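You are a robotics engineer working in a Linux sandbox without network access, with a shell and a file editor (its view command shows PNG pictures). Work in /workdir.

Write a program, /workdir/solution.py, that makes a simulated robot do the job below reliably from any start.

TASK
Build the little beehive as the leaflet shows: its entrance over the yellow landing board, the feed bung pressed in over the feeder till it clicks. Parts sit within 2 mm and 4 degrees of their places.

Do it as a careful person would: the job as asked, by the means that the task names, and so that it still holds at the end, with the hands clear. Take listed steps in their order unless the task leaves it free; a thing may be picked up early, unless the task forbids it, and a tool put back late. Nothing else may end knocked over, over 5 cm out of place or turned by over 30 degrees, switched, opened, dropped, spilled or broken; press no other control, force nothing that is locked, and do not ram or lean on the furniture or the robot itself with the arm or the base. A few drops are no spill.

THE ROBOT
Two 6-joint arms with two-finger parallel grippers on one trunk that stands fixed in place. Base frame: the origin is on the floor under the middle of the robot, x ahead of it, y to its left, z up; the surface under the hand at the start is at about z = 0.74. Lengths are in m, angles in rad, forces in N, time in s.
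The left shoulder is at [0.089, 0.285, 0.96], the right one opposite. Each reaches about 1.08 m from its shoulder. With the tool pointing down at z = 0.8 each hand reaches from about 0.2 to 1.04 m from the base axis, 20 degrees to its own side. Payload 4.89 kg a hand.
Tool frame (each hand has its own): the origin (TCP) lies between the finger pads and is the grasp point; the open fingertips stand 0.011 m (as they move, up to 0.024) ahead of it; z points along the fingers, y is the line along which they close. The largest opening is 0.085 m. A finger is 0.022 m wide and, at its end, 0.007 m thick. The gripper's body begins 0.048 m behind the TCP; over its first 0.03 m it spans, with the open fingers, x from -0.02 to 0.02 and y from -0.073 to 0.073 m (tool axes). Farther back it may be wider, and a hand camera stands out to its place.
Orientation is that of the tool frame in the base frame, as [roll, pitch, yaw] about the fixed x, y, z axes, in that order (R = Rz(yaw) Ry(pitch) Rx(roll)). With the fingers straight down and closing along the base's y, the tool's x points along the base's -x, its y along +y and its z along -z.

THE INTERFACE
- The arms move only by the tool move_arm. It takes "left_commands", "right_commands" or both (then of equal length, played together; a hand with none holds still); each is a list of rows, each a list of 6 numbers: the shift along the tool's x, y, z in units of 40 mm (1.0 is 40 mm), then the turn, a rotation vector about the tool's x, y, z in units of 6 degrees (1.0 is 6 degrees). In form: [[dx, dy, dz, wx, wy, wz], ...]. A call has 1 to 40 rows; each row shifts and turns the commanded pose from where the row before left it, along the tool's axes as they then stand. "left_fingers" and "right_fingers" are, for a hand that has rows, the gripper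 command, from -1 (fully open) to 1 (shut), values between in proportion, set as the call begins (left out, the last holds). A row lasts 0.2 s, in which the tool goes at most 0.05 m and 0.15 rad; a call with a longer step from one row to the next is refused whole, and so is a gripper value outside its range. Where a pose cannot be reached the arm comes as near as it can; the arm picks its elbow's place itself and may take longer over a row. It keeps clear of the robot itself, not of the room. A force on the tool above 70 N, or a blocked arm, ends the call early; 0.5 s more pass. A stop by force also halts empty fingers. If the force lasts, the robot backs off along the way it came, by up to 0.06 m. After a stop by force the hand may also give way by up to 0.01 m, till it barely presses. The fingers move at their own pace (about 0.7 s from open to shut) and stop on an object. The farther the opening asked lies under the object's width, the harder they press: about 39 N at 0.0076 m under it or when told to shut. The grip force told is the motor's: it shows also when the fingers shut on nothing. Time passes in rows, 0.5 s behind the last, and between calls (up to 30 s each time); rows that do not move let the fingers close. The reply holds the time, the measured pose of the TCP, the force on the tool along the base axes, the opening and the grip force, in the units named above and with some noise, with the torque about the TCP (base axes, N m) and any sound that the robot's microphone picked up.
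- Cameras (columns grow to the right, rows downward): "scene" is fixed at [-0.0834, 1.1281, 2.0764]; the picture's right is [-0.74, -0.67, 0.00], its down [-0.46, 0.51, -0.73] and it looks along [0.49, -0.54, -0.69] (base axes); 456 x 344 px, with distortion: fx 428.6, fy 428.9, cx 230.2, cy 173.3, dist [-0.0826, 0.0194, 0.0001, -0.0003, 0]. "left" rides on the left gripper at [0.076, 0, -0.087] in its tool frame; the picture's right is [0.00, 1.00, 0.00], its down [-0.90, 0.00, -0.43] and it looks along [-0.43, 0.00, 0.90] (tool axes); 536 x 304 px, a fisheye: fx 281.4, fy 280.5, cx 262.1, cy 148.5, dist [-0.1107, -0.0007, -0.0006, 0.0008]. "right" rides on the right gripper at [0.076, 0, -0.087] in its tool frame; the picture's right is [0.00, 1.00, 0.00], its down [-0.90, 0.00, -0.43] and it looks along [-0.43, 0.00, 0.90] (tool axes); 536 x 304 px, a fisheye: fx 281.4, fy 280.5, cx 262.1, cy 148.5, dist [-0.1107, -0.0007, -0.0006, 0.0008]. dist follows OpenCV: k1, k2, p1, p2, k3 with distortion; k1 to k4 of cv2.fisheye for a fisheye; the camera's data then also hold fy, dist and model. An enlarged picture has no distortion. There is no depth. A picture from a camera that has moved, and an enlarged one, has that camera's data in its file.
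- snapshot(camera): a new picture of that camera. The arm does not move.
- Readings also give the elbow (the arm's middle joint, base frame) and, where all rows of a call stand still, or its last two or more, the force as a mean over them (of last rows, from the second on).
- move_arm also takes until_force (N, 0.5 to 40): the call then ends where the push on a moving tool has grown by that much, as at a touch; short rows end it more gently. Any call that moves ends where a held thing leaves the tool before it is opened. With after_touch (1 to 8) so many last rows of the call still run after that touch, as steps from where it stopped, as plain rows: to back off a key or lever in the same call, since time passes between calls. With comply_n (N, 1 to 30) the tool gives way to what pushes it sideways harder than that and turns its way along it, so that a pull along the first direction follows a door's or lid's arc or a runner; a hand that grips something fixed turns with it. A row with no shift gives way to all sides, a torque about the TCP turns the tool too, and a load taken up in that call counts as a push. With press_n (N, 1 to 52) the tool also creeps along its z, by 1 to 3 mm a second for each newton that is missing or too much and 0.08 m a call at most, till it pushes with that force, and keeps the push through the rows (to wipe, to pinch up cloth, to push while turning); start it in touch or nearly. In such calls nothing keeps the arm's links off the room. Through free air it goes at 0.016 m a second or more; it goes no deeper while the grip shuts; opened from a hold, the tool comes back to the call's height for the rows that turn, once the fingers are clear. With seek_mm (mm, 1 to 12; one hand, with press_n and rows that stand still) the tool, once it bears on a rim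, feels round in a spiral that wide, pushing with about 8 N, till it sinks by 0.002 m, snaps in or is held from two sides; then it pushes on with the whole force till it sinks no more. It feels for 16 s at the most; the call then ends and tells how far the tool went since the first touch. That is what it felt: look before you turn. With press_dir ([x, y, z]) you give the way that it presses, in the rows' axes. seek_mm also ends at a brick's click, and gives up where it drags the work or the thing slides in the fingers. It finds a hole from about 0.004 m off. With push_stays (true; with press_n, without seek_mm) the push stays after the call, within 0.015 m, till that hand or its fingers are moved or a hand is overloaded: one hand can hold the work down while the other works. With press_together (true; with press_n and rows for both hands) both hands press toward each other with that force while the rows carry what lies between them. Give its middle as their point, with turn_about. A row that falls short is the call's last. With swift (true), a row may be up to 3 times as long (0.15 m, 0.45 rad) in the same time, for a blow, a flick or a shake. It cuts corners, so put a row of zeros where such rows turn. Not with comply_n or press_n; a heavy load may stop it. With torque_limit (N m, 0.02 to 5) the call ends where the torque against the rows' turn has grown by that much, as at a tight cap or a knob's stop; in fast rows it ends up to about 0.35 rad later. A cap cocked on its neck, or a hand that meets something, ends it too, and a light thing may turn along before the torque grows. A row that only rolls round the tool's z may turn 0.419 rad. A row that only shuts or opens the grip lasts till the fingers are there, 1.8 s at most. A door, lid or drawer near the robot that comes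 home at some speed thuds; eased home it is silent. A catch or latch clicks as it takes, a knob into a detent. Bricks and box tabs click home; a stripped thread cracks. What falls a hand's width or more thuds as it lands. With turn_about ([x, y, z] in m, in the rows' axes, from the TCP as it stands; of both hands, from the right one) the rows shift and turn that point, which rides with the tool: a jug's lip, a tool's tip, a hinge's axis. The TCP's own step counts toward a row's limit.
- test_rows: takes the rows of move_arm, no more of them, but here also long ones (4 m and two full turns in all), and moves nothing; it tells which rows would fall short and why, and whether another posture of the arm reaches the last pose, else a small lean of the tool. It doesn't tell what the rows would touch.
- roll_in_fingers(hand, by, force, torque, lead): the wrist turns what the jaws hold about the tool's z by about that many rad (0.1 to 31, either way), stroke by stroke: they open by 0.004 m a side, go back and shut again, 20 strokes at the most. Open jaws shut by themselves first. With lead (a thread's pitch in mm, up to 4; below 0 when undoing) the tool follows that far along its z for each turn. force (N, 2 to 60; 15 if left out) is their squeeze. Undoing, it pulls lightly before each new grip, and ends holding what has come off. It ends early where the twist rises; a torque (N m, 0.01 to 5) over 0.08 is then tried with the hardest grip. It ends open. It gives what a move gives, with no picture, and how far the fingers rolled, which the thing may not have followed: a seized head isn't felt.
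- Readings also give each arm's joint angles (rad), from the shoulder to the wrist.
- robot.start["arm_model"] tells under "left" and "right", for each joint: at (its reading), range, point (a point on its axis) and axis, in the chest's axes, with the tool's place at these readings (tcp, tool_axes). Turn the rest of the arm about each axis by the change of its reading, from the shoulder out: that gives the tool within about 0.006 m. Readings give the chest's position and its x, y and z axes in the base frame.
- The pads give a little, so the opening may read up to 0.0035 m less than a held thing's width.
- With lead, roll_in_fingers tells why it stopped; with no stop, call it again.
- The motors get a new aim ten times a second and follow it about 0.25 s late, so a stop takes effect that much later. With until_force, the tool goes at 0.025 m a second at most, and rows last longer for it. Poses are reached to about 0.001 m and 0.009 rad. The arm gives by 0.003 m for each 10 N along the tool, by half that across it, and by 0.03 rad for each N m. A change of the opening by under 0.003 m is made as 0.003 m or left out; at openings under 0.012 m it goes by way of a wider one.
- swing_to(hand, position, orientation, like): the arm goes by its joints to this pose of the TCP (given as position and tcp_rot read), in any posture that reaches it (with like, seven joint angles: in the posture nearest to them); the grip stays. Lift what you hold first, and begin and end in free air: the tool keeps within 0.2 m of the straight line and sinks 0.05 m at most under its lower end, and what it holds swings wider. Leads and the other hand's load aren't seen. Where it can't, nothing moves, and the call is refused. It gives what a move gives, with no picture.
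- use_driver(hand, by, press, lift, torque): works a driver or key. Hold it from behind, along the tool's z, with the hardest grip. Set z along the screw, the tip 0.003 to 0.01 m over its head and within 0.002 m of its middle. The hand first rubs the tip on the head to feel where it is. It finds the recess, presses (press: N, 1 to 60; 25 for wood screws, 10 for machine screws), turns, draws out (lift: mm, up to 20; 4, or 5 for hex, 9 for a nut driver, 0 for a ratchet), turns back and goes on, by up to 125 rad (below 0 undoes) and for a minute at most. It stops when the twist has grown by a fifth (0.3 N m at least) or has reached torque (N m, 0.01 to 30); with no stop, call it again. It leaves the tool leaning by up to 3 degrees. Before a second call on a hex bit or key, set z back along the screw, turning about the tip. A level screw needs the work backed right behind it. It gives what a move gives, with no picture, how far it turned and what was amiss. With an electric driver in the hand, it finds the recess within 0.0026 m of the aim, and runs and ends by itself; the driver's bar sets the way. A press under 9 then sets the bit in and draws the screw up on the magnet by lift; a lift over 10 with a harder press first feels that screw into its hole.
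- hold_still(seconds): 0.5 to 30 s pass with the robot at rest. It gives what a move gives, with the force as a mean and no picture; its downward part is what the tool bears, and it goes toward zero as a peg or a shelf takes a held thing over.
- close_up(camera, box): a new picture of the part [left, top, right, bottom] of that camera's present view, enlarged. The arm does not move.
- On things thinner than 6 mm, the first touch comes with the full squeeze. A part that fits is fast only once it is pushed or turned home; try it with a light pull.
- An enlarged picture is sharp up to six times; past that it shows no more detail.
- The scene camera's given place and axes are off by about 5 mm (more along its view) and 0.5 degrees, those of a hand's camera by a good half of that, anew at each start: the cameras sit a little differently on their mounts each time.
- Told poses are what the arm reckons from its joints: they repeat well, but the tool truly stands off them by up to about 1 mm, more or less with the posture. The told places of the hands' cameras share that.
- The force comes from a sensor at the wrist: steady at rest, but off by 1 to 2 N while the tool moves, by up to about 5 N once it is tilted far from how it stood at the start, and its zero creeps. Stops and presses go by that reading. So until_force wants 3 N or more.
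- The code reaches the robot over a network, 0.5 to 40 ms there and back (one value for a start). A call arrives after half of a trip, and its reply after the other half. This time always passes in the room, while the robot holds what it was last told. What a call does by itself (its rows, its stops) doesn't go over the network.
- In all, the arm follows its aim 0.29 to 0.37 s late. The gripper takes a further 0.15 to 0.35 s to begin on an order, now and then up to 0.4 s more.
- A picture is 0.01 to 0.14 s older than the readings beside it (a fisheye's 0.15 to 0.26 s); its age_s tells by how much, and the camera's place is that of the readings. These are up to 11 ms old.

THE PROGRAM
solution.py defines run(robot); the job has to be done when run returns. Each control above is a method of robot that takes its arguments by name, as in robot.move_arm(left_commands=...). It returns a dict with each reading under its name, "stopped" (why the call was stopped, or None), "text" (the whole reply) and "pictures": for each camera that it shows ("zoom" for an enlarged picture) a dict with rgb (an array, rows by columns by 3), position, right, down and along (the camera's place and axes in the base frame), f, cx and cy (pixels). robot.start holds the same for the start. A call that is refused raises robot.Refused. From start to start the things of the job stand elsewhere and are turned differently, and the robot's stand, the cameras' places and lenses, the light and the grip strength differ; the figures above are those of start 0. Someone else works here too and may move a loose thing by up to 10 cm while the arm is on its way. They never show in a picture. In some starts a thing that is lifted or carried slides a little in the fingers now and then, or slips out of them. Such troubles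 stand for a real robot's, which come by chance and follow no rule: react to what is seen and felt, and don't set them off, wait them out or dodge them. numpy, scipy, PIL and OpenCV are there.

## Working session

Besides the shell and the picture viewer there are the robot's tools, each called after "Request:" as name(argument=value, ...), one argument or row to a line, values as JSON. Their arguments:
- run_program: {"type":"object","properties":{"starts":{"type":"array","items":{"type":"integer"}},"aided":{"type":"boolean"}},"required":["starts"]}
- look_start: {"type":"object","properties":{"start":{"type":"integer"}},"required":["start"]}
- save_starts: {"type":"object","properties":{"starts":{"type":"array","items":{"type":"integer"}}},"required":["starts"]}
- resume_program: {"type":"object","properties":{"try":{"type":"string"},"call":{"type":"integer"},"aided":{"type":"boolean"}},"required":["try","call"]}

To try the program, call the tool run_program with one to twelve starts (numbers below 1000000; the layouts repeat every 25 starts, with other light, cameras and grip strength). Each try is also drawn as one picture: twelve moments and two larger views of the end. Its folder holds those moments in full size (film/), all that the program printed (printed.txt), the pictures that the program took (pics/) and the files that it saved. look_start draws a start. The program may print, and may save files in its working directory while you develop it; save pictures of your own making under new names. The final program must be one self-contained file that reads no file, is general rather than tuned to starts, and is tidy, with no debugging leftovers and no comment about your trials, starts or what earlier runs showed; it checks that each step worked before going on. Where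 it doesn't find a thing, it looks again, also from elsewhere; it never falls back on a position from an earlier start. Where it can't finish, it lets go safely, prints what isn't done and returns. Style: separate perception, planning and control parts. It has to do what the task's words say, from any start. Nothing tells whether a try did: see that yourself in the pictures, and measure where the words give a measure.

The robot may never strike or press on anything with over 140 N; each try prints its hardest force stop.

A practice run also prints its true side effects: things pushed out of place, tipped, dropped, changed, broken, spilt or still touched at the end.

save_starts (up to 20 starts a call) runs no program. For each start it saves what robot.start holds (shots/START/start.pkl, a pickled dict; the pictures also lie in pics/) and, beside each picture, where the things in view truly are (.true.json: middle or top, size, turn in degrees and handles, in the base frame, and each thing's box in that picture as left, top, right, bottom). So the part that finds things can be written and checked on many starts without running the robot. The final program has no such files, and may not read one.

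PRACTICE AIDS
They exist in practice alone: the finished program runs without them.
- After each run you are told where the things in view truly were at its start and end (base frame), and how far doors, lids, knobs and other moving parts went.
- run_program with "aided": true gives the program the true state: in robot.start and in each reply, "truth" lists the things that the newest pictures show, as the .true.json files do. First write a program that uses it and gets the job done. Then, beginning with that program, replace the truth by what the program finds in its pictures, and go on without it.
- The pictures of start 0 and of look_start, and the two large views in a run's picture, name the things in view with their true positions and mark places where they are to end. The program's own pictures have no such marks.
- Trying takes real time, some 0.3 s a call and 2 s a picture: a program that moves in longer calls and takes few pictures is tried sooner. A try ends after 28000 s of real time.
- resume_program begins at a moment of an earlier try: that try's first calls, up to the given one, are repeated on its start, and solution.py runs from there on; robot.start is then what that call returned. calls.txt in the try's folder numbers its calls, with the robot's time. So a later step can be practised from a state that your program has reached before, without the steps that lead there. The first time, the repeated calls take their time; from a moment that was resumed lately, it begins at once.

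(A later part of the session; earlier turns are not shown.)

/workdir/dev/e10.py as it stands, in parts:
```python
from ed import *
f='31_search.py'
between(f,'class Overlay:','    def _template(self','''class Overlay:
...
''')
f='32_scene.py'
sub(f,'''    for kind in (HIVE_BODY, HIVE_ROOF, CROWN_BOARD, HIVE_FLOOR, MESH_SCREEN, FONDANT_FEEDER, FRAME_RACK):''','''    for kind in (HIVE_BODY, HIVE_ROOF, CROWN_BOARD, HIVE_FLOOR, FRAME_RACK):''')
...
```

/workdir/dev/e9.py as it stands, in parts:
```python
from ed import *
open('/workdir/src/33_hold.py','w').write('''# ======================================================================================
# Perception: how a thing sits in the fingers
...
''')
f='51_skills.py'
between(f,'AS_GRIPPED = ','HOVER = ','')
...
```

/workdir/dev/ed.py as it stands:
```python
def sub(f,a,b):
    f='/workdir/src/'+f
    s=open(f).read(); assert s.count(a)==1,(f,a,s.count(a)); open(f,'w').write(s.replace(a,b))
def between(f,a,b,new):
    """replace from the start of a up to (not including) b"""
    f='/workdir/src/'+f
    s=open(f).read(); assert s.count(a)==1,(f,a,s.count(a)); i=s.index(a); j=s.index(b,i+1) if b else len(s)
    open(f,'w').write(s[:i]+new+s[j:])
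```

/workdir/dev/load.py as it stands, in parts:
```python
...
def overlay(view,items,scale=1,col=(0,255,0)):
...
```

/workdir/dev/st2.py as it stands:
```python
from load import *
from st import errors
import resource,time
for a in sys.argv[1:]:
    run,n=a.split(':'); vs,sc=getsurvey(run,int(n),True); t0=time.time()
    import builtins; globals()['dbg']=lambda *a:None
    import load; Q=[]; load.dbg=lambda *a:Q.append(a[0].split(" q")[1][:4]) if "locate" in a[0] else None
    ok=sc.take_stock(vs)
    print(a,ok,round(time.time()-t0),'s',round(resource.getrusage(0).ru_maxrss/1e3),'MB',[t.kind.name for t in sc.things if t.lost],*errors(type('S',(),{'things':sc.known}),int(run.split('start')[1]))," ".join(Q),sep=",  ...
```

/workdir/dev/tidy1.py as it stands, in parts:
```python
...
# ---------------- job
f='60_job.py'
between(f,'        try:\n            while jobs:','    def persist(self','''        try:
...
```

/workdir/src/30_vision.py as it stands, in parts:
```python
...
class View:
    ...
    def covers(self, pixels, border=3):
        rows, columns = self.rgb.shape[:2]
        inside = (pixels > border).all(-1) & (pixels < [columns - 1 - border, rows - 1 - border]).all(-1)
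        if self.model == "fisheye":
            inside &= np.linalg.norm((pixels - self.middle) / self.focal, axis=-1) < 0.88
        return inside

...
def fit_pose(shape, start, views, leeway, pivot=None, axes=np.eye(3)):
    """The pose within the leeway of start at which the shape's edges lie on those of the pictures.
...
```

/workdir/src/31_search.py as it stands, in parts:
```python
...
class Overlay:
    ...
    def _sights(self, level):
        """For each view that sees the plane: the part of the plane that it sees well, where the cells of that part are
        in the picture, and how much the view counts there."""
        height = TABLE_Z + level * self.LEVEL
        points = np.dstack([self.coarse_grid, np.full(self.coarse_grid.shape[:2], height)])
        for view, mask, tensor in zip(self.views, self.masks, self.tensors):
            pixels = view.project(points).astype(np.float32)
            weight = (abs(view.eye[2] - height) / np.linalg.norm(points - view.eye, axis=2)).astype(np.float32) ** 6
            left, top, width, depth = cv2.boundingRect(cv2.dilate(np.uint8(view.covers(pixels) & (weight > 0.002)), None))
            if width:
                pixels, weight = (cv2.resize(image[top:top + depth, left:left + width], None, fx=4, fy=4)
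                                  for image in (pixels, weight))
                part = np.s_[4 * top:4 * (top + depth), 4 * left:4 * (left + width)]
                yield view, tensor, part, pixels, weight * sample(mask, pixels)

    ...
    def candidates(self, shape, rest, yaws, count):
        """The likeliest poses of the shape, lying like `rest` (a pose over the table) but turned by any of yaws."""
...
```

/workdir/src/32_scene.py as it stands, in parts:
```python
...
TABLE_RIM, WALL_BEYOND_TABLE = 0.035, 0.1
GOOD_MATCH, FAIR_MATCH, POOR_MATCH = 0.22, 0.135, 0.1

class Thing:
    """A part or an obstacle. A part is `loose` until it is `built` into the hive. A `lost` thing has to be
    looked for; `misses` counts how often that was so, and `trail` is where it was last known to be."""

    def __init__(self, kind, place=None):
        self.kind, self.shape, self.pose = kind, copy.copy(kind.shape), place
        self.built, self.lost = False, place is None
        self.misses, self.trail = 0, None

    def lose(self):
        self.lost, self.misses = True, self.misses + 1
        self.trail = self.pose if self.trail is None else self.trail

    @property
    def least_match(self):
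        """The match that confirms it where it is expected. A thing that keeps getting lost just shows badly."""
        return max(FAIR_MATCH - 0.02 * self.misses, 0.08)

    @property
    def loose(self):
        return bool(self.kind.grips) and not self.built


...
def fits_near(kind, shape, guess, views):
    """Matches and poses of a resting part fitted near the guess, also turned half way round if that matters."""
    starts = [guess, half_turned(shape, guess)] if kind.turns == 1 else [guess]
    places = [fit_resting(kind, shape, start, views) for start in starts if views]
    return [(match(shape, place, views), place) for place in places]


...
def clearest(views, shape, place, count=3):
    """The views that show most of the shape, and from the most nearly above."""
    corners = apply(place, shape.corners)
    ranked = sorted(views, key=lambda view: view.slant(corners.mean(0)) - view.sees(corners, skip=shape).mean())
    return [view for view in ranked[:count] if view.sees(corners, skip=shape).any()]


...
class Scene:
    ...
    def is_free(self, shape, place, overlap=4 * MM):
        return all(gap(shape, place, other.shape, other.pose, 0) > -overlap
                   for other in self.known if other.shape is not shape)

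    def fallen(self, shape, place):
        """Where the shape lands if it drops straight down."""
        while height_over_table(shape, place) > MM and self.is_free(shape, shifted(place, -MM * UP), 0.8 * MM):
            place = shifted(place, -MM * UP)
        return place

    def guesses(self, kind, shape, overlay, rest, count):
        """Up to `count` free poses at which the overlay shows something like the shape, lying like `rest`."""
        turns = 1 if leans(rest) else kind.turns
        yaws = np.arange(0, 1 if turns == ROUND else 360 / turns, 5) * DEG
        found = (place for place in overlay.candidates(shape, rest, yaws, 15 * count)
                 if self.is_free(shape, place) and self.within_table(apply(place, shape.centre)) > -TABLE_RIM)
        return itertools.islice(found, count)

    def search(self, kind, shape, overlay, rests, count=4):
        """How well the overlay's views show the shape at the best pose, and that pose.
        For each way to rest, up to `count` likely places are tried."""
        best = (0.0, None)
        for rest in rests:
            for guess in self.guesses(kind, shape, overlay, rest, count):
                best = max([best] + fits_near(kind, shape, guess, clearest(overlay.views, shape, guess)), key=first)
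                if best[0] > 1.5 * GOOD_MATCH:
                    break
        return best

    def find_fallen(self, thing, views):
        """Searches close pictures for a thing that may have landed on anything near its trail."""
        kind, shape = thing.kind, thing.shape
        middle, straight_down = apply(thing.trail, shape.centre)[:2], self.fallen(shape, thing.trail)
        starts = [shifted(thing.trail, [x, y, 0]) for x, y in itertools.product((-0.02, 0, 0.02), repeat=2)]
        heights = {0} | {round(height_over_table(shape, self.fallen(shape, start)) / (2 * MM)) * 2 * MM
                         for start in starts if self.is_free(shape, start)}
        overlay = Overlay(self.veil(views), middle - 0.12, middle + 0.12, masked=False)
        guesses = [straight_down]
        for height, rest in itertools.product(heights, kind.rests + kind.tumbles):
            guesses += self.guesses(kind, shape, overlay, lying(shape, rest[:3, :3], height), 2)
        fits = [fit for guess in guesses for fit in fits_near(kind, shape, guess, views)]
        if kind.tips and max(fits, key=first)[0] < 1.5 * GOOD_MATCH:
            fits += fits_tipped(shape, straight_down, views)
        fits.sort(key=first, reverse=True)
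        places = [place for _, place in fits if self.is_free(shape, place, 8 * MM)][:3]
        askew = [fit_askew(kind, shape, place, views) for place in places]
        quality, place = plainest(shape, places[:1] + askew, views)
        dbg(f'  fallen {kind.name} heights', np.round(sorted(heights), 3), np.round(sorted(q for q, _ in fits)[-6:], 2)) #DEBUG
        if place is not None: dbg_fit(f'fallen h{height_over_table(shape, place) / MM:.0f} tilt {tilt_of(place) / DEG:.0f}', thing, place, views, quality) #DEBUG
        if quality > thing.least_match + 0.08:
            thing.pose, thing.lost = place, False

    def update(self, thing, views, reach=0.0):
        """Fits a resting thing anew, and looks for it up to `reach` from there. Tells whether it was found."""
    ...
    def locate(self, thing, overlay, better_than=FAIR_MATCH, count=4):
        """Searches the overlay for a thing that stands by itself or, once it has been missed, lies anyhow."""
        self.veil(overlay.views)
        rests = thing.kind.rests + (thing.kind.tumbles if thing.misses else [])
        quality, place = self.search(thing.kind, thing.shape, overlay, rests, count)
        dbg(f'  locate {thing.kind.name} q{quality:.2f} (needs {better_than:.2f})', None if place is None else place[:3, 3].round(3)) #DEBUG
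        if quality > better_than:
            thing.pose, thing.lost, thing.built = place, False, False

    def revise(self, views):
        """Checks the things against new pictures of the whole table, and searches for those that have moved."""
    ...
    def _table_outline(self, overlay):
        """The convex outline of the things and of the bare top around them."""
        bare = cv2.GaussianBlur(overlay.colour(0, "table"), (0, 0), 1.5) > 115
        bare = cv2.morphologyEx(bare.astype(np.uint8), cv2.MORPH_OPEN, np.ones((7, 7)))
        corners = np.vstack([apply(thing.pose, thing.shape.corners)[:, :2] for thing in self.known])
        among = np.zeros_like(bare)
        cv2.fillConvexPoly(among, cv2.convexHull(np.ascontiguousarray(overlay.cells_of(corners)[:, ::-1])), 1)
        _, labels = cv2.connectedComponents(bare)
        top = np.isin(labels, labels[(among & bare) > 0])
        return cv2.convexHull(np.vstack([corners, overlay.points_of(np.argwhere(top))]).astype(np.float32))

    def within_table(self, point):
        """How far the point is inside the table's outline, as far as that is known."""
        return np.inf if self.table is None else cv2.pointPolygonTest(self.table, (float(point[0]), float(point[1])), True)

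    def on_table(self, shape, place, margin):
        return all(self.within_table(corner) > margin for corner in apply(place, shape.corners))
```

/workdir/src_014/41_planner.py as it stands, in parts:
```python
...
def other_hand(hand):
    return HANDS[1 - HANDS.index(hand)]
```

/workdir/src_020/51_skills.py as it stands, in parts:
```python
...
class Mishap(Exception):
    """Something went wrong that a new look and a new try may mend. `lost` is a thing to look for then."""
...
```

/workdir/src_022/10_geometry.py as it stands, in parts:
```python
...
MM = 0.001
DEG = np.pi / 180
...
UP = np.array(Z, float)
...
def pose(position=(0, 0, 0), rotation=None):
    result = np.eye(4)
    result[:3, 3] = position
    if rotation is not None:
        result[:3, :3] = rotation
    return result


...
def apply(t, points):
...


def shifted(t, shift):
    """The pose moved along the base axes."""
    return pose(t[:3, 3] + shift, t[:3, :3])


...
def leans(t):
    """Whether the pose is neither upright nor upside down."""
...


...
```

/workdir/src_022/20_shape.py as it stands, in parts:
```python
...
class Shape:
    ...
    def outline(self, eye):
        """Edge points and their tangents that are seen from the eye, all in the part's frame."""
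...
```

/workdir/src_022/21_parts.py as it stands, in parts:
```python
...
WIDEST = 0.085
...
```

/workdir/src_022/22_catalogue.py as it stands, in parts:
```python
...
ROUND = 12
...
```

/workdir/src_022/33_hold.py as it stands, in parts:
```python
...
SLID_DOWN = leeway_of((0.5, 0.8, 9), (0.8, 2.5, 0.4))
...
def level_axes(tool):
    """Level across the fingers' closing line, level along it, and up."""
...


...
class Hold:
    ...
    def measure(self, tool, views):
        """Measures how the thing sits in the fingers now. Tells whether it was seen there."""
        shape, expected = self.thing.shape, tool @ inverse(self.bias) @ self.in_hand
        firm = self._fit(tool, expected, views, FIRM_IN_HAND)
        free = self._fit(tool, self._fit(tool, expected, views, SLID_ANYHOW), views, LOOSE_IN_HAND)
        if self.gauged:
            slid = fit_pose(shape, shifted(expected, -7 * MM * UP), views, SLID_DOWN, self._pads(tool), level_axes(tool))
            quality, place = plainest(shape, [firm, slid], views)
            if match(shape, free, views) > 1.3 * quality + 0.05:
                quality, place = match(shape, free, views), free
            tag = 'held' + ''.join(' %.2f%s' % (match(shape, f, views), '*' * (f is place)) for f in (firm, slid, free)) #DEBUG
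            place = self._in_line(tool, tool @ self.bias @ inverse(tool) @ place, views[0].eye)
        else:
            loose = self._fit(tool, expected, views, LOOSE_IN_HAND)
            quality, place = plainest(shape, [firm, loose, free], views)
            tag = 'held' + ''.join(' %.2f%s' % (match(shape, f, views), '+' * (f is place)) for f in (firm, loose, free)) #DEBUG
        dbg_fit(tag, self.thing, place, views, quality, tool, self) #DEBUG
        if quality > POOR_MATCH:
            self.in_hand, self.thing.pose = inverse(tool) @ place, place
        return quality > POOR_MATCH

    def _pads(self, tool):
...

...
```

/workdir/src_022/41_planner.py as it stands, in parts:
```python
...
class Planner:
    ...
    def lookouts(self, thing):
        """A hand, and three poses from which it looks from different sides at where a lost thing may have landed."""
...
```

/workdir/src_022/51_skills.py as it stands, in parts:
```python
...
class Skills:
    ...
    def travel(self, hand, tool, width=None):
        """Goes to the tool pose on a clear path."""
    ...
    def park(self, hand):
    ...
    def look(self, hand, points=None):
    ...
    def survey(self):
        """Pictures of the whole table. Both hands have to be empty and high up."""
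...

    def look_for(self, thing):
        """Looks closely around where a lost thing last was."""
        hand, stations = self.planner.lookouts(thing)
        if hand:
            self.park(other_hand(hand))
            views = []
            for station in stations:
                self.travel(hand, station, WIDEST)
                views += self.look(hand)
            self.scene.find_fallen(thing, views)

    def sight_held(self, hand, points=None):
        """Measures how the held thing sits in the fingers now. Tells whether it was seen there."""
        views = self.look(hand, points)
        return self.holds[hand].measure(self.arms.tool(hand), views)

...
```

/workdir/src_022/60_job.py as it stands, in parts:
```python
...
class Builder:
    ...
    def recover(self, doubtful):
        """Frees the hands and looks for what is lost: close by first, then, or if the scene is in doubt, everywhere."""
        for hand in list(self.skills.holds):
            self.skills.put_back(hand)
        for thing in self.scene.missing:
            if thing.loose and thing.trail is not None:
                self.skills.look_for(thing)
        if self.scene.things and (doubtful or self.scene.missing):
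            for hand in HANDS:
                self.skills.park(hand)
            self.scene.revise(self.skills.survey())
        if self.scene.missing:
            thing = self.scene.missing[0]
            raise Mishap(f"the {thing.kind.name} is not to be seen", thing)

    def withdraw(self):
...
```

View /tmp/a.png

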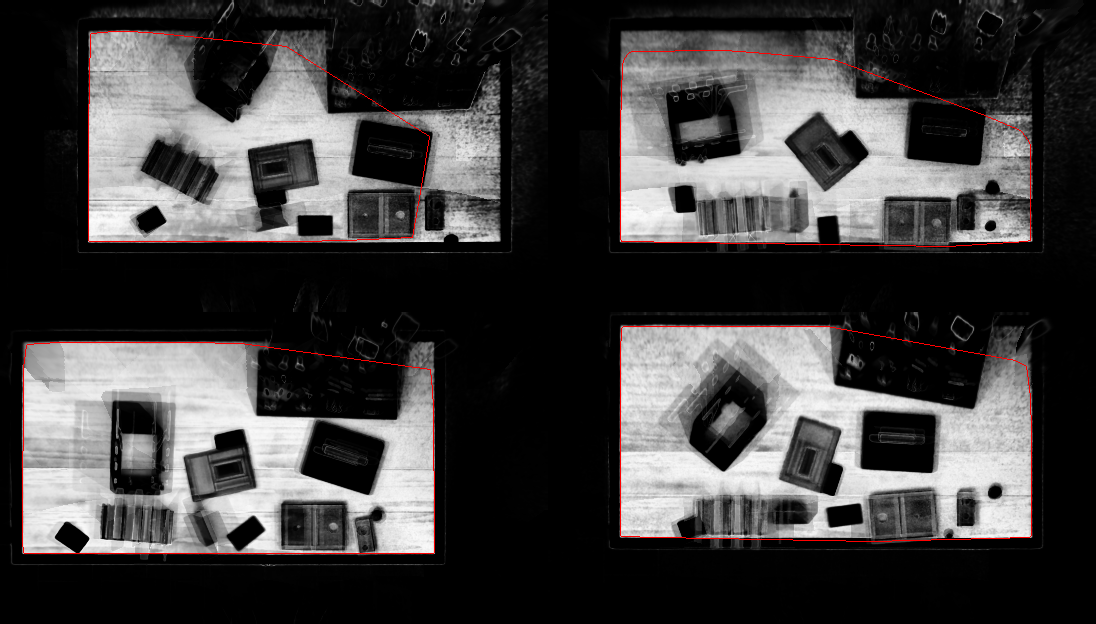

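```bash
cd /workdir; cat src/41_planner.py src/42_router.py
```

```text
WRIST_HOUSING = Shape([(-55, 55, -55, 55, -55, 55, "hand")])
HIVE_SPACE = Shape([(-97, 97, -67, 67, 0, 160, "wood"), (-91.5, -7.5, -105, -67, 0, 100, "wood")])
# Where the hands work on the hive. The first point is the entrance slide's, which is held upright and high.
WORK_POINTS = np.array([(-49.5, -90, 0), (-62, 0, 0), (65, 0, 0), (0, 61, 0), (0, -61, 0)]) * MM
PARKED = {hand: pose([0.48, SIDE[hand] * 0.36, 1.08], TOOL_DOWN) for hand in HANDS}
LET_GO = 4 * MM
LIFT_OFF = 25 * MM


@dataclasses.dataclass
class Move:
    """Taking a thing with a hand and a grip, and letting go of it `drop` above the goal."""
    hand: str
    grip: Grip
    goal: np.ndarray
    cost: float = 0.0
    drop: float = 0.0


class Planner:
    """Chooses grips and places that the arms reach and at which they touch nothing else in the scene."""

    def __init__(self, scene):
        self.scene = scene
        self.site = None
        self.immovable = []
        self.failures = collections.Counter()

    def clearance(self, shape, place, without=None, enough=0.05):
        """How far the shape is from all things but one. Below 0 also where it comes near the wall."""
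        if apply(place, shape.corners)[:, 1].min() < self.scene.wall_y:
            return -1.0
        return min(gap(other.shape, other.pose, shape, place, enough)
                   for other in self.scene.known if other is not without)

    def hand_clearance(self, hand, tool, opening, without=None):
        """How far the hand and its wrist are from everything. Below 0 also near the other hand's parking place."""
        shape = hand_shape(opening)
        if gap(hand_shape(WIDEST), PARKED[other_hand(hand)], shape, tool) < 0.035:
            return -1.0
        housings = [self.clearance(WRIST_HOUSING, pose(point)) for point in arm_posture(hand, tool)[3]]
        return min(self.clearance(shape, tool, without), *housings)

    def access(self, hand, thing, place, grip, opening, rise=LIFT_OFF):
        """The cost of holding the thing at the place: of reaching it, and of moving straight up from there."""
        tool = place @ grip.tool
        cost = max(strain(hand, tool), strain(hand, shifted(tool, rise * UP)), strain(hand, backed(tool, 0.08)))
        shut, opened = hand_shape(grip.width), hand_shape(opening)
        if (cost == np.inf or min(height_over_table(shape, tool) for shape in (shut, opened)) < 1.5 * MM
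                or gap(thing.shape, place, opened, tool) < 0 or gap(thing.shape, place, shut, tool) < -MM):
            return np.inf
        least = np.inf
        checks = [(backed(tool, d), opening) for d in (0, 0.015, 0.035, 0.07)]
        for check, width in checks + [(tool, grip.width), (shifted(tool, rise * UP), grip.width)]:
            least = min(least, self.hand_clearance(hand, check, width, thing))
            if least < 0.8 * MM:
                return np.inf
        return cost + 2 * max(0, 1 - least / (8 * MM))

    def price(self, thing, hand, grip):
        """The cost of the grip itself, which rises once it has failed more than once."""
        return grip.cost + 1.5 * max(0, self.failures[thing, hand, grip] - 1)

    def pickups(self, thing, balanced=True):
        """The hands and grips that can take the thing where it is, with their costs."""
        rise = LIFT_OFF if balanced else 0
        options = []
        for hand, grip in itertools.product(HANDS, thing.kind.grips):
            if grip.balanced or not balanced:
                cost = self.price(thing, hand, grip) + self.access(hand, thing, thing.pose, grip, grip.opening, rise)
                options.append((cost, hand, grip))
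        return sorted((option for option in options if option[0] < np.inf), key=first)

    def put_down(self, hand, thing, grip, goals, step=None):
        """The best way to put the thing, held in the grip, at one of the goals; None if there is none."""
        depth, most = (step.depth * MM + 0.01, step.drop * MM) if step else (LIFT_OFF, 0)
        for drop in np.arange(0, most + 1e-6, MM):
            costs = [self.access(hand, thing, shifted(goal, drop * UP), grip, grip.width + LET_GO, depth - drop)
                     + 0.2 * turn_between(thing.pose, goal) for goal in goals]
            if min(costs) < np.inf:
                return Move(hand, grip, goals[int(np.argmin(costs))], min(costs) + 100 * drop, drop)
        return None

    def transfer(self, thing, goals, step=None, pickups=None):
        """The best way for one hand to bring the thing to one of the goals; None if there is none."""
        best = None
        for cost, hand, grip in self.pickups(thing) if pickups is None else pickups:
            if best and cost >= best.cost:
                break
            move = self.put_down(hand, thing, grip, goals, step)
            if move and (not best or cost + move.cost < best.cost):
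                best = dataclasses.replace(move, cost=cost + move.cost)
        return best

    def viewpoint(self, hand, thing, tool, opening):
        """A pose behind the tool pose from which the hand's camera has the thing in view."""
        far = backed(tool, 0.08 + 0.4 * thing.shape.radius)
        fine = strain(hand, far) < np.inf and self.hand_clearance(hand, far, opening) > 10 * MM
        return far if fine else backed(tool, 0.08)

    def side_view(self, hand, thing, viewpoint, opening):
        """A pose beside the viewpoint from which little of the thing is hidden; None if there is none."""
        points, options = apply(thing.pose, thing.shape.edges[0][::5]), []
        for aside, back in itertools.product((0.09, -0.09), (0.0, 0.04)):
            tool = viewpoint @ pose([0, aside, -back])
            if strain(hand, tool) < np.inf and self.hand_clearance(hand, tool, opening) > 20 * MM:
                eye = (tool @ CAMERA_IN_TOOL)[:3, 3]
                hidden = [other.shape.hides(*(apply(inverse(other.pose), p) for p in (points, eye)))
                          for other in self.scene.known if other is not thing]
                options.append((np.any(hidden, axis=0).mean() + back + 0.05 * strain(hand, tool), tool))
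        return min(options, key=first)[1] if options else None

    def lookouts(self, thing):
        """A hand, and three poses from which it looks from different sides at where a lost thing may have landed."""
        target, options = apply(self.scene.fallen(thing.shape, thing.trail), thing.shape.centre), [(np.inf, None, [])]
        length = 0.19 + thing.shape.radius + 0.02 * (thing.misses % 3)
        for hand in HANDS:
            tools = [looking_at(target, length, (heading + 15 * thing.misses) * DEG, tilt * DEG)
                     for heading in range(0, 360, 45) for tilt in (12, 24, 36)]
            stations = [(strain(hand, tool), (tool @ CAMERA_IN_TOOL)[:3, 3], tool) for tool in tools
                        if strain(hand, tool) < np.inf and self.hand_clearance(hand, tool, WIDEST) > 0.03]
            for three in itertools.combinations(stations, 3):
                spread = min(np.linalg.norm(a[1] - b[1]) for a, b in itertools.combinations(three, 2))
                total = sum(cost - 25 * eye[2] for cost, eye, _ in three) - 30 * spread
                options.append((total, hand, [tool for _, _, tool in three]))
        return min(options, key=first)[1:]

    def press_pose(self, hand, point):
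        """The easiest pose in which shut fingers touch the point from above; None if there is none."""
        options = []
        for tilt, yaw in itertools.product((0, 15 * DEG), np.arange(0, 360, 30) * DEG):
            tool = pose(point, rot(tilt * np.cross(inward(hand, point), -UP)) @ rot_z(yaw) @ TOOL_DOWN)
            tool = backed(tool, fingertip_ahead(0))
            tool[2, 3] += point[2] - TABLE_Z - height_over_table(hand_shape(0), tool)
            effort = max(strain(hand, shifted(tool, rise * UP)) for rise in (0, 0.04))
            options.append((effort + 10 * tilt + 0.1 * abs(wrap(yaw)), tool))
        cost, tool = min(options, key=first)
        return tool if cost < np.inf else None

    def choose_site(self):
        """Where to build: a place that both arms reach easily and from which little has to be cleared."""
        floor = self.scene.of(HIVE_FLOOR)[0]
        places = [flat_pose(x, y, yaw * DEG) for x in np.arange(0.68, 0.87, 0.02)
                  for y in np.arange(-0.14, 0.17, 0.02) for yaw in range(0, 360, 15)]
        options = []
        for place in [floor.pose] + places:
            reach = np.max([reach_to(hand, apply(place, WORK_POINTS)) for hand in HANDS], axis=0)
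            if reach.max() < 0.9 and (place is floor.pose or self.scene.on_table(FLOOR, place, 5 * MM)):
                cost = (max(0, reach.max() - 0.83) / 0.05) ** 2 + (max(0, reach[0] - 0.85) / 0.025) ** 2
                cost += -2 if place is floor.pose else 0.3 * turn_between(place, floor.pose)
                options.append((cost + self._crowding(place, floor), place))
        pickups, best = self.pickups(floor), (np.inf, None)
        for cost, place in sorted(options, key=first)[:60]:
            if cost < best[0] and place is not floor.pose:
                cost += min([c + strain(hand, place @ grip.tool) for c, hand, grip in pickups], default=np.inf) / 2
            best = min(best, (cost, place), key=first)
        return best[1]

    def _crowding(self, site, floor):
        cost = 0.0
        for other in self.scene.known:
            apart = gap(other.shape, other.pose, HIVE_SPACE, site) if other is not floor else 1.0
            if apart >= self.room_needed(other):
                cost += 0.7 * max(0, 1 - apart / 0.05)
            elif not other.loose or other.kind in (WAX_FRAME, DIVISION_BOARD) or other in self.immovable:
                return np.inf
            else:
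                cost += 3 if other.kind in (MESH_SCREEN, FONDANT_FEEDER) else 6
        return cost

    @staticmethod
    def room_needed(thing):
        """How far the thing has to be from the hive, for the hive to be built and the thing to be taken."""
        return 35 * MM if thing.shape.radius < 0.05 else 14 * MM

    def in_the_way(self):
        return [thing for thing in self.scene.known if thing.loose and thing.kind is not HIVE_FLOOR
                and gap(thing.shape, thing.pose, HIVE_SPACE, self.site) < self.room_needed(thing) - 3 * MM]

    def spots(self, thing, rotation):
        """Free places on the table for the thing, lying turned like this, the handiest first."""
        options, level = [], lying(thing.shape, rotation)
        for x, y in itertools.product(np.arange(0.62, 0.96, 0.025), np.arange(-0.6, 0.61, 0.025)):
            for yaw in np.arange(0, 2 * np.pi / thing.kind.turns - 1e-6, np.pi / 4):
                place = flat_pose(x, y, yaw) @ level
                stretch = max(0, min(reach_to(hand, place[:3, 3]) for hand in HANDS) - 0.8) / 0.05
                options.append((2 * distance(place, thing.pose) + stretch ** 2 + 0.1 * abs(wrap(yaw)), place))
        for room in (40 * MM, 20 * MM):
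            for _, place in sorted(options, key=first):
                if (self.scene.on_table(thing.shape, place, 10 * MM)
                        and self.clearance(thing.shape, place, thing, room) > room
                        and (self.site is None or gap(thing.shape, place, HIVE_SPACE, self.site) > room + 15 * MM)):
                    yield place

    def set_aside(self, thing, then=None):
        """A move that puts the thing on a free spot at which `then` holds; None if there is none."""
        pickups = self.pickups(thing)
        rest = max(thing.kind.rests + thing.kind.tumbles[-1:], key=lambda rest: rest[2, :3] @ thing.pose[2, :3])
        for spot in itertools.islice(self.spots(thing, rest[:3, :3]), 150 if pickups else 0):
            move = self.transfer(thing, [spot], pickups=pickups)
            if move and self._holds_at(thing, spot, then or (lambda: self.pickups(thing))):
                return move
        return None

    def way_down(self, hand, thing, grip, origin):
        """A move that puts a held thing back where it came from, or else on a free spot; None if there is none."""
        is_free = height_over_table(thing.shape, origin) < 2 * MM < self.clearance(thing.shape, origin, thing)
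        spots = [itertools.islice(self.spots(thing, rest[:3, :3]), 60)
                 for rest in thing.kind.rests + thing.kind.tumbles[::-1]]
        moves = (self.put_down(hand, thing, grip, [spot]) for spot in itertools.chain([origin] * int(is_free), *spots))
        return next(filter(None, moves), None)

    @staticmethod
    def _holds_at(thing, place, condition):
        origin, thing.pose = thing.pose, place
        try:
            return bool(condition())
        finally:
            thing.pose = origin

    def drag(self, thing):
        """A straight pull over the table that brings a far thing to where it can be lifted; None if there is none."""
        best = None
        pickups = self.pickups(thing, balanced=False)
        for side, heading in itertools.product(HANDS, np.arange(-60, 61, 15) * DEG):
            way = rot_z(heading) @ inward(side, thing.pose[:3, 3])
            least = min(8 * MM, self.clearance(thing.shape, thing.pose, thing) - MM)
            for length in np.arange(0.02, 0.21, 0.02):
                goal = shifted(thing.pose, length * way)
                if self.clearance(thing.shape, goal, thing) < least:
                    break
                lifting = self._lifting_cost(thing, goal) + 8 * length
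                for cost, hand, grip in pickups[:4]:
                    if cost / 2 + lifting < (best.cost if best else np.inf):
                        if self.access(hand, thing, goal, grip, grip.opening, 0) < np.inf:
                            best = Move(hand, grip, goal, cost / 2 + lifting)
        return best

    def _lifting_cost(self, thing, place):
        return min(grip.cost + strain(hand, shifted(place @ grip.tool, 0.05 * UP))
                   for hand in HANDS for grip in thing.kind.grips if grip.balanced)

    def hand_over(self, thing, goals, step):
        """Two moves that meet in the air: one hand takes the thing, the other takes it over and puts it
        at a goal. None if there are none."""
        takings = self.pickups(thing)
        placings = [self.put_down(hand, thing, grip, goals, step)
                    for hand in HANDS for grip in thing.kind.grips if grip.balanced]
        pairs = [(cost + second.cost + self.price(thing, second.hand, second.grip), hand, grip, second)
                 for cost, hand, grip in takings for second in placings if second and second.hand != hand]
        best = (np.inf, None)
        for cost, hand, grip, second in sorted(pairs, key=first):
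            if cost >= best[0]:
                break
            if gap(hand_shape(grip.opening), grip.tool, hand_shape(second.grip.opening), second.grip.tool) > 5 * MM:
                effort, place = self.meeting_place(hand, grip, second.grip, thing)
                if cost + effort < best[0]:
                    best = (cost + effort, (Move(hand, grip, place, cost + effort), second))
        return best[1]

    def meeting_place(self, giver, given, taken, thing):
        """The easiest pose of the thing at which both hands hold it, and its cost."""
        a, b = given.tool[:3, 2], taken.tool[:3, 2]
        if abs(a @ b) > 0.8:
            return np.inf, None
        down, across = unit(a + b), unit(a - b)
        own = np.c_[np.cross(across, down), across, down]
        toward = np.array([0, -SIDE[giver], 0])
        facing = np.c_[np.cross(toward, -UP), toward, -UP] @ own.T
        options = []
        for height, yaw, pitch in itertools.product((0.2, 0.28), (0, -20, 20), (0, -20)):
            rotation = rot_z(yaw * DEG) @ rot_y(pitch * DEG) @ facing
            place = pose(np.array([0.66, 0, TABLE_Z + height]) - rotation @ thing.shape.centre, rotation)
            cost = height + 0.005 * (abs(yaw) + abs(pitch))
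            for hand, grip in ((giver, given), (other_hand(giver), taken)):
                for tool in (place @ grip.tool, backed(place @ grip.tool, 0.08)):
                    is_clear = self.hand_clearance(hand, tool, grip.opening, thing) > 0.02
                    cost += strain(hand, tool) / 4 if is_clear else np.inf
            options.append((cost, place))
        return min(options, key=first)


class Router:
    """Finds clear paths for a hand with this opening. `load` is the thing it holds, at the pose `in_hand`."""

    def __init__(self, planner, hand, opening, load=None, in_hand=None):
        self.planner, self.hand, self.opening, self.load, self.in_hand = planner, hand, opening, load, in_hand

    def route(self, start, end):
        """Waypoints of a low, clear path from start to end; None if there is none."""
        over_start, over_end = list(self._above(start)), list(self._above(end))
        for margin in (15 * MM, 6 * MM) if self.load else (40 * MM, 15 * MM, 6 * MM):
            way = self._join(over_start, over_end, margin)
            if way:
                return way + [end]
        way = self._join(over_start, self._beside(end), 6 * MM) or self._join(self._beside(start), over_end, 6 * MM)
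        return way and way + [end]

    def _room(self, tool):
        least = self.planner.hand_clearance(self.hand, tool, self.opening, self.load)
        if self.load:
            shape, place = self.load.shape, tool @ self.in_hand
            least = min(least, self.planner.clearance(shape, place, self.load), height_over_table(shape, place))
        return least

    def _is_clear(self, start, end, margin):
        return all(strain(self.hand, tool) < np.inf and self._room(tool) >= margin
                   for tool in [start] + glide(self.hand, start, end, 0.02, 0.1))

    def _above(self, tool):
        """Heights and poses over the tool pose, drawn in towards the shoulder where the reach needs it."""
        least = min(2 * MM, self._room(tool))
        for rise in (0, 0.02, 0.045, 0.075, 0.11, 0.15, 0.2):
            for pull in (0, 0.02, 0.04, 0.07, 0.1):
                top = shifted(tool, rise * UP + pull * inward(self.hand, tool[:3, 3]))
                rooms = map(self._room, glide(self.hand, tool, top, 0.015))
                if strain(self.hand, top) < np.inf and (pull == 0 or min(rooms) >= least):
                    yield rise, top
                    break

    def _beside(self, tool):
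        """Distances and poses level with the tool pose, with a clear way to it."""
        for heading, length in itertools.product(np.arange(-105, 106, 15) * DEG, (0.08, 0.16)):
            aside = shifted(tool, length * rot_z(heading) @ inward(self.hand, tool[:3, 3]))
            if self._is_clear(tool, aside, 4 * MM):
                yield length, aside

    def _join(self, starts, ends, margin):
        """The clear way between the cheapest of the starts and of the ends that have one."""
        starts, ends = ([(cost, tool) for cost, tool in choices if self._is_clear(tool, tool, margin)]
                        for choices in (starts, ends))
        pairs = sorted(((cost_a + cost_b, a, b) for cost_a, a in starts for cost_b, b in ends), key=first)
        for _, a, b in pairs[:60]:
            middle = blend(a, b, 0.5)
            for way in ([a, b], [a, shifted(middle, 0.08 * inward(self.hand, middle[:3, 3])), b]):
                if all(self._is_clear(p, q, margin) for p, q in zip(way, way[1:])):
                    return way
        return None
```

```bash
cd /workdir; cat dev/ed.py dev/ff.py; cat src/50_arms.py
```

```text
def sub(f,a,b):
    f='/workdir/src/'+f
    s=open(f).read(); assert s.count(a)==1,(f,a,s.count(a)); open(f,'w').write(s.replace(a,b))
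def between(f,a,b,new):
    """replace from the start of a up to (not including) b"""
    f='/workdir/src/'+f
    s=open(f).read(); assert s.count(a)==1,(f,a,s.count(a)); i=s.index(a); j=s.index(b,i+1) if b else len(s)
    open(f,'w').write(s[:i]+new+s[j:])
from load import *
import load,time
def case(run,n):
    vs,kind,before,after,d=getviews(run,n)
    sc=Scene()
    for b,l,h,p in d['hidden'][1:]:
        sh=Shape([(0,1,0,1,0,1,'wood')]); sh.low,sh.high=l,h; sh.corners=box_corners(l.min(0),h.max(0)); sh.centre=sh.corners.mean(0)
        sc.things.append(Thing(Kind('x',sh),p))
    th=Thing(kind,before); th.lose(); sc.things.append(th)
    for v in vs: v.hidden[0]=(hand_shape(v.opening,False),v.tool)
    return vs,sc,th,d
if __name__=='__main__':
    ims=[]
    for n in map(int,sys.argv[2:]):
        vs,sc,th,d=case(sys.argv[1],n); t0=time.time()
        def df(tag,thing,place,views,q,*a):
            load._D['truth']=d['truth']; print(n,tag,round(q,2),load._true_error(thing,place,np.eye(3)))
            for v in views[:3]: ims.append(overlay(v,[(thing.shape,place)],1))
        load.dbg_fit=df
        sc.find_fallen(th,vs); print(f'{time.time()-t0:.0f}s')
    tile(ims,3)
# ======================================================================================
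# Control: the arms
# ======================================================================================

MOST_ROWS = 40


class Mishap(Exception):
    """Something went wrong that a new look and a new try may mend. `lost` is a thing to look for then."""

    def __init__(self, text, lost=None):
        super().__init__(text)
        self.lost = lost


def rows_through(poses):
    steps = [inverse(a) @ b for a, b in zip(poses, poses[1:])]
    return [np.r_[s[:3, 3] / 0.04, rot_vector(s[:3, :3]) / (6 * DEG)].tolist() for s in steps]


class Arms:
    """The robot's calls in terms of poses."""

    def __init__(self, robot):
        self.robot, self.state = robot, robot.start
        self.cameras = {hand: Camera() for hand in HANDS}
        self.aim = {hand: self.tool(hand) for hand in HANDS}
        self.settled = True
        self.clicks = 0

    def _call(self, control, **arguments):
        try:
            return control(**arguments)
        except self.robot.Refused as refusal:
            raise Mishap(f"the robot refused a call ({refusal})") from refusal

    def tool(self, hand):
        rotation = Rotation.from_euler("xyz", self.state[hand + "_tcp_rot"])
        return pose(self.state[hand + "_position"], rotation.as_matrix())

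    def opening(self, hand):
        return self.state[hand + "_opening"]

    def force(self, hand):
        return np.array(self.state[hand + "_force"])

    def follow(self, paths, widths=None, **options):
        """Plays a list of poses for each hand in paths. Returns why it was stopped, or None."""
        count = max(map(len, paths.values()))
        paths = {hand: poses + poses[-1:] * (count - len(poses)) for hand, poses in paths.items()}
        options.update({hand + "_fingers": float(np.clip(1 - 2 * width / WIDEST, -1, 1))
                        for hand, width in (widths or {}).items()})
        for done in range(0, count, MOST_ROWS):
            chunk = {hand: [self.aim[hand]] + poses[done:done + MOST_ROWS] for hand, poses in paths.items()}
            rows = {hand + "_commands": rows_through(poses) for hand, poses in chunk.items()}
            self.state = self._call(self.robot.move_arm, **rows, **options)
            self.settled = False
            self.clicks += any(sound in str(self.state.get("heard")) for sound in ("snap", "click"))
            dbg_call(self, chunk, options) #DEBUG
            for hand, poses in chunk.items():
                self._update_aim(hand, poses)
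            if self.state["stopped"]:
                break
        return self.state["stopped"]

    def _update_aim(self, hand, poses):
        """Keeps track of the commanded pose, from which the next rows count."""
        tool, aim = self.tool(hand), poses[-1]
        if self.state["stopped"]:
            passed = [blend(a, b, s) for a, b in zip(poses, poses[1:]) for s in np.linspace(0, 1, 21)]
            aim = min(passed, key=lambda p: distance(p, tool) + 0.05 * turn_between(p, tool))
        pressing = np.linalg.norm(self.force(hand)) > 7
        if not pressing and (distance(aim, tool) > 2 * MM or turn_between(aim, tool) > 0.014):
            aim = tool
        self.aim[hand] = aim

    def move(self, hand, *targets, step=0.04, width=None, **options):
        """Goes through the targets on straight lines."""
        poses = [self.aim[hand]]
        for target in targets:
            if len(poses) == 1 or distance(poses[-1], target) + turn_between(poses[-1], target) > 1e-6:
                poses += poses[1:][-1:] + glide(hand, poses[-1], target, step, min(0.12, max(4 * step, 0.03)))
        return self.follow({hand: poses[1:]}, None if width is None else {hand: width}, **options)

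    def move_both(self, targets, width=None):
        return self.follow({hand: glide(hand, self.aim[hand], target) for hand, target in targets.items()},
                           width and dict.fromkeys(targets, width))

    def set_fingers(self, hand, width):
        self.follow({hand: [self.aim[hand]] * 2}, {hand: width})
        return self.opening(hand)

    def picture(self, hand, points=None):
        """A picture from the hand's camera, enlarged to the points if there are any."""
        if not self.settled:
            self.state, self.settled = self._call(self.robot.hold_still, seconds=0.5), True
        blank = self._view(hand, self.robot.start["pictures"][hand])
        rows, columns = blank.rgb.shape[:2]
        low, high = np.zeros(2), np.array([columns, rows])
        if points is not None:
            pixels = blank.project(points)
            low = np.clip(pixels.min(0) - 6, 0, high - 60)
            high = np.clip(pixels.max(0) + 6, low + 60, high)
        if high[0] - low[0] > rows:
            return self._view(hand, self._call(self.robot.snapshot, camera=hand)["pictures"][hand])
        box = [int(v) for v in np.r_[low, high]]
        return self._view(hand, self._call(self.robot.close_up, camera=hand, box=box)["pictures"]["zoom"])

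    def _view(self, hand, picture):
        return View(picture, self.cameras[hand], hand, self.tool(hand), self.opening(hand))
```

```bash
cd /workdir/dev; cat > e11.py <<'E'
from ed import *
f='32_scene.py'
sub(f,'GOOD_MATCH, FAIR_MATCH, POOR_MATCH = 0.22, 0.135, 0.1','PLAIN_MATCH, GOOD_MATCH, FAIR_MATCH, POOR_MATCH = 0.26, 0.22, 0.135, 0.1')
sub(f,'''looked for; `misses` counts how often that was so, and `trail` is where it was last known to be."""''',
'''looked for; `misses` counts how often that was so, and `trail` is where it was last known to be.
    A `faint` one was seen only badly and from afar."""''')
sub(f,'self.built, self.lost = False, place is None','self.built, self.lost, self.faint = False, place is None, False')
between(f,'    def guesses(self','    def find_fallen','''    def guesses(self, kind, shape, overlay, rest, count):
        """Free poses at which the overlay shows something like the shape, lying like `rest`:
        up to `count` over the table and up to two beyond what is known of it."""
        turns = 1 if leans(rest) else kind.turns
        yaws = np.arange(0, 1 if turns == ROUND else 360 / turns, 5) * DEG
        found = overlay.candidates(shape, rest, yaws, 15 * count)
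        for side, most in ((True, count), (False, 2)):
            free = (place for place in found if self.over_table(shape, place) == side and self.is_free(shape, place))
            yield from itertools.islice(free, most)

    def search(self, kind, shape, overlay, rests, count=4):
        """How well the overlay's views show the shape at the best pose, and that pose. For each way to rest,
        about `count` likely places are tried. What seems to be beyond the table counts half."""
        best = (0.0, None)
        for rest in rests:
            for guess in self.guesses(kind, shape, overlay, rest, count):
                for quality, place in fits_near(kind, shape, guess, clearest(overlay.views, shape, guess)):
                    best = max(best, (quality if self.over_table(shape, place) else quality / 2, place), key=first)
                if best[0] > 1.5 * GOOD_MATCH:
                    break
        return best

''')
sub(f,'''        if quality > better_than:
            thing.pose, thing.lost, thing.built = place, False, False
''','''        if quality > better_than:
            thing.pose, thing.lost, thing.built, thing.faint = place, False, False, quality < PLAIN_MATCH
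''')
sub(f,'''        _, labels = cv2.connectedComponents(bare)
        top = np.isin(labels, labels[(among & bare) > 0])
''','''        _, labels = cv2.connectedComponents(bare)
        top = np.isin(labels, labels[(cv2.dilate(among, np.ones((1, 41))) & bare) > 0])
''')
between(f,'    def within_table','    def on_table','''    def within_table(self, point):
        """How far the point is inside the table's outline."""
        return cv2.pointPolygonTest(self.table, (float(point[0]), float(point[1])), True)

    def over_table(self, shape, place):
        return self.table is None or self.within_table(apply(place, shape.centre)) > -TABLE_RIM

''')
f='41_planner.py'
sub(f,'''    def lookouts(self, thing):
        """A hand, and three poses from which it looks from different sides at where a lost thing may have landed."""
        target, options = apply(self.scene.fallen(thing.shape, thing.trail), thing.shape.centre), [(np.inf, None, [])]
''','''    def lookouts(self, thing, place):
        """A hand, and three poses from which it looks from different sides at where the thing is thought to be."""
        target, options = apply(place, thing.shape.centre), [(np.inf, None, [])]
''')
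f='51_skills.py'
between(f,'    def look_for(self','    def sight_held','''    def look_around(self, thing, place):
        """Close pictures of the place from several sides; none if no hand gets there."""
        (hand, stations), views = self.planner.lookouts(thing, place), []
        for station in stations:
            self.park(other_hand(hand))
            self.travel(hand, station, WIDEST)
            views += self.look(hand)
        return views

    def look_for(self, thing):
        """Looks closely where a lost thing may have landed."""
        views = self.look_around(thing, self.scene.fallen(thing.shape, thing.trail))
        if views:
            self.scene.find_fallen(thing, views)

    def confirm(self, thing):
        """Looks closely at a thing that showed only faintly."""
        thing.faint = False
        views = self.look_around(thing, thing.pose)
        if views and not self.scene.update(thing, views, 0.12):
            raise Mishap(f"the {thing.kind.name} is not where it seemed to be", thing)

''')
f='60_job.py'
sub(f,'''            self.scene.revise(self.skills.survey())
''','''            self.scene.revise(self.skills.survey())
        for thing in self.scene.known:
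            if thing.loose and thing.faint:
                self.skills.confirm(thing)
''')
f='31_search.py'
sub(f,'''            left, top, width, depth = cv2.boundingRect(cv2.dilate(np.uint8(view.covers(pixels) & (weight > 0.002)), None))
''','''            seen_well = np.uint8(view.covers(pixels) & (weight > 0.002))
            left, top, width, depth = cv2.boundingRect(cv2.dilate(seen_well, None))
''')
f='33_hold.py'
sub(f,'''            slid = fit_pose(shape, shifted(expected, -7 * MM * UP), views, SLID_DOWN, self._pads(tool), level_axes(tool))
''','''            lower = shifted(expected, -7 * MM * UP)
            slid = fit_pose(shape, lower, views, SLID_DOWN, self._pads(tool), level_axes(tool))
''')
E
python3 e11.py; cd ..; ./build.sh; awk 'length>120 && !/#DEBUG/ {print FILENAME": "FNR}' src/*.py; grep -n "lookouts" dev/*.py | head; cd dev; export OMP_NUM_THREADS=1; (timeout 560 python3 st2.py 022_start42:1 022_start43:1 022_start45:1 020_start36:1 017_start26:1 017_start28:1 > /tmp/a1.txt 2>&1 &  timeout 560 python3 st2.py 022_start46:1 019_start35:1 017_start29:1 017_start30:1 022_start40:1 > /tmp/a2.txt 2>&1; wait); cat /tmp/a1.txt /tmp/a2.txt
```

```text
dev/e11.py:50:sub(f,'''    def lookouts(self, thing):
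dev/e11.py:53:''','''    def lookouts(self, thing, place):
dev/e11.py:60:        (hand, stations), views = self.planner.lookouts(thing, place), []
dev/e2.py:207:sub(P,'''    def press_pose(self''','''    def lookouts(self, thing):
dev/e2.py:248:        hand, stations = self.planner.lookouts(thing)
dev/pl2.py:36:            out.append(f'{st.kind.name[:4]} {tag} {r} look{len(P.lookouts(th)[1])} {time.time()-t0:.0f}s')
022_start42:1, True, 43, s, 235, MB, [], body 1.5/0.4, roof 0.7/0.4, crown 0.4/0.2, floor 1.2/0.4, rack 1.7/0.4, divis 1.5/0.4, wax f 1.1/0.4, wax f 1.5/0.4, wax f 1.1/0.4, feede 1.3/0.1, mesh  1.0/0.4, feed  0.5/0.0, cell  0.3/0.0, entra 2.9/3.8, bung  0.1/0.1, leafl@[ 1.01 -0.37], 0.34 0.55 0.48 0.39 0.38 0.52 0.45 0.33 0.47 0.42
022_start43:1, True, 49, s, 235, MB, [], body 0.2/0.5, roof 0.7/0.4, crown 1.0/0.1, floor 1.0/0.0, rack 0.6/0.1, divis 0.5/0.1, wax f 0.5/0.1, wax f 0.7/0.1, wax f 0.6/0.1, feede 0.7/0.4, mesh  0.3/0.3, feed  0.5/0.0, cell  1.0/0.0, entra 26.0/37.2, bung  1.1/0.6, leafl@[ 1.08 -0.24], 0.40 0.50 0.45 0.36 0.28 0.36 0.33 0.40 0.22 0.42
022_start45:1, True, 52, s, 244, MB, [], body 0.8/0.4, roof 1.4/0.6, crown 0.3/0.1, floor 0.6/0.4, rack 0.4/0.5, divis 0.2/0.5, wax f 0.7/0.5, wax f 0.5/0.5, wax f 0.5/0.5, feede 1.1/0.5, mesh  0.9/0.4, feed  0.7/0.0, cell  0.7/0.0, entra 0.7/0.9, bung  0.5/0.1, leafl@[ 1.04 -0.31], 0.35 0.48 0.45 0.38 0.26 0.42 0.27 0.36 0.17 0.40
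020_start36:1, True, 52, s, 244, MB, [], body 0.4/0.1, roof 0.9/0.2, crown 0.8/0.1, floor 0.5/0.2, rack 0.8/0.4, divis 0.8/0.4, wax f 0.5/0.4, wax f 0.9/0.4, wax f 0.3/0.4, feede 0.9/0.1, mesh  0.3/0.2, feed  1.5/0.0, cell  1.1/0.0, entra 2.2/1.8, bung  1.2/0.0, leafl@[ 1.04 -0.27], 0.33 0.48 0.47 0.32 0.29 0.50 0.36 0.54 0.28 0.46
017_start26:1, True, 49, s, 244, MB, [], body 0.5/0.1, roof 0.6/0.3, crown 1.1/0.3, floor 0.6/0.3, rack 0.2/0.6, divis 0.4/0.6, wax f 0.6/0.6, wax f 0.3/0.6, wax f 0.2/0.6, feede 0.3/0.3, mesh  0.5/0.4, feed  1.7/0.0, cell  2.2/0.0, entra 73.2/178.8, bung  1.7/0.2, leafl@[ 1.07 -0.27], 0.40 0.53 0.46 0.38 0.41 0.31 0.43 0.44 0.28 0.57
017_start28:1, True, 41, s, 244, MB, [], body 1.1/0.5, roof 1.1/0.3, crown 1.0/0.2, floor 0.3/0.2, rack 0.4/0.5, divis 0.6/0.5, wax f 0.3/0.5, wax f 0.3/0.5, wax f 0.4/0.5, feede 0.3/0.4, mesh  0.7/0.2, feed  1.0/0.0, cell  0.6/0.0, entra 1.6/5.3, bung  0.8/0.5, leafl@[ 1.03 -0.26], 0.34 0.43 0.44 0.41 0.33 0.35 0.40 0.29 0.38 0.49
022_start46:1, True, 46, s, 234, MB, [], body 0.4/0.2, roof 0.4/0.3, crown 0.4/0.2, floor 0.2/0.2, rack 0.7/0.1, divis 0.6/0.1, wax f 0.7/0.1, wax f 0.8/0.1, wax f 1.0/0.1, feede 0.4/0.3, mesh  0.7/0.1, feed  0.6/0.0, cell  0.7/0.0, entra 1.3/2.8, bung  0.5/0.0, leafl@[ 1.02 -0.15], 0.39 0.56 0.46 0.43 0.36 0.49 0.32 0.38 0.19 0.50
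019_start35:1, True, 49, s, 236, MB, [], body 0.5/0.1, roof 0.4/0.3, crown 0.1/0.0, floor 0.9/0.4, rack 0.4/0.1, divis 0.3/0.1, wax f 0.6/0.1, wax f 0.2/0.1, wax f 0.5/0.1, feede 0.3/0.4, mesh  0.6/0.0, feed  0.5/0.0, cell  0.7/0.0, entra 5.4/9.0, bung  0.5/0.2, leafl@[ 1.04 -0.28], 0.38 0.49 0.41 0.35 0.29 0.40 0.46 0.56 0.24 0.48
017_start29:1, True, 44, s, 245, MB, [], body 0.2/0.2, roof 0.2/0.1, crown 0.2/0.1, floor 0.7/0.5, rack 0.5/0.3, divis 0.4/0.3, wax f 0.1/0.3, wax f 0.6/0.3, wax f 0.2/0.3, feede 0.4/0.0, mesh  0.5/0.5, feed  0.6/0.0, cell  0.9/0.0, entra 2.8/3.3, bung  0.5/0.5, leafl@[ 1.05 -0.17], 0.40 0.48 0.39 0.38 0.29 0.38 0.42 0.31 0.52 0.37
017_start30:1, True, 48, s, 245, MB, [], body 1.0/0.5, roof 0.4/0.4, crown 0.5/0.2, floor 0.5/0.2, rack 0.9/0.3, divis 0.4/0.3, wax f 1.2/0.3, wax f 0.8/0.3, wax f 0.8/0.3, feede 0.4/0.5, mesh  0.5/0.3, feed  0.7/0.0, cell  0.5/0.0, entra 3.2/3.4, bung @[ 0.7  -0.48], leafl@[ 1.05 -0.35], 0.41 0.51 0.48 0.43 0.35 0.53 0.42 0.30 0.27 0.38
022_start40:1, True, 50, s, 246, MB, [], body 0.7/0.3, roof 0.6/0.2, crown 1.4/0.1, floor 1.3/0.6, rack 0.9/0.2, divis 1.0/0.2, wax f 1.5/0.2, wax f 1.1/0.2, wax f 1.5/0.2, feede 1.0/0.1, mesh  0.9/0.3, feed  0.6/0.0, cell  1.4/0.0, entra 4.5/2.6, bung  1.1/0.0, leafl@[ 1.04 -0.4 ], 0.34 0.52 0.52 0.36 0.29 0.52 0.39 0.30 0.31 0.50
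```

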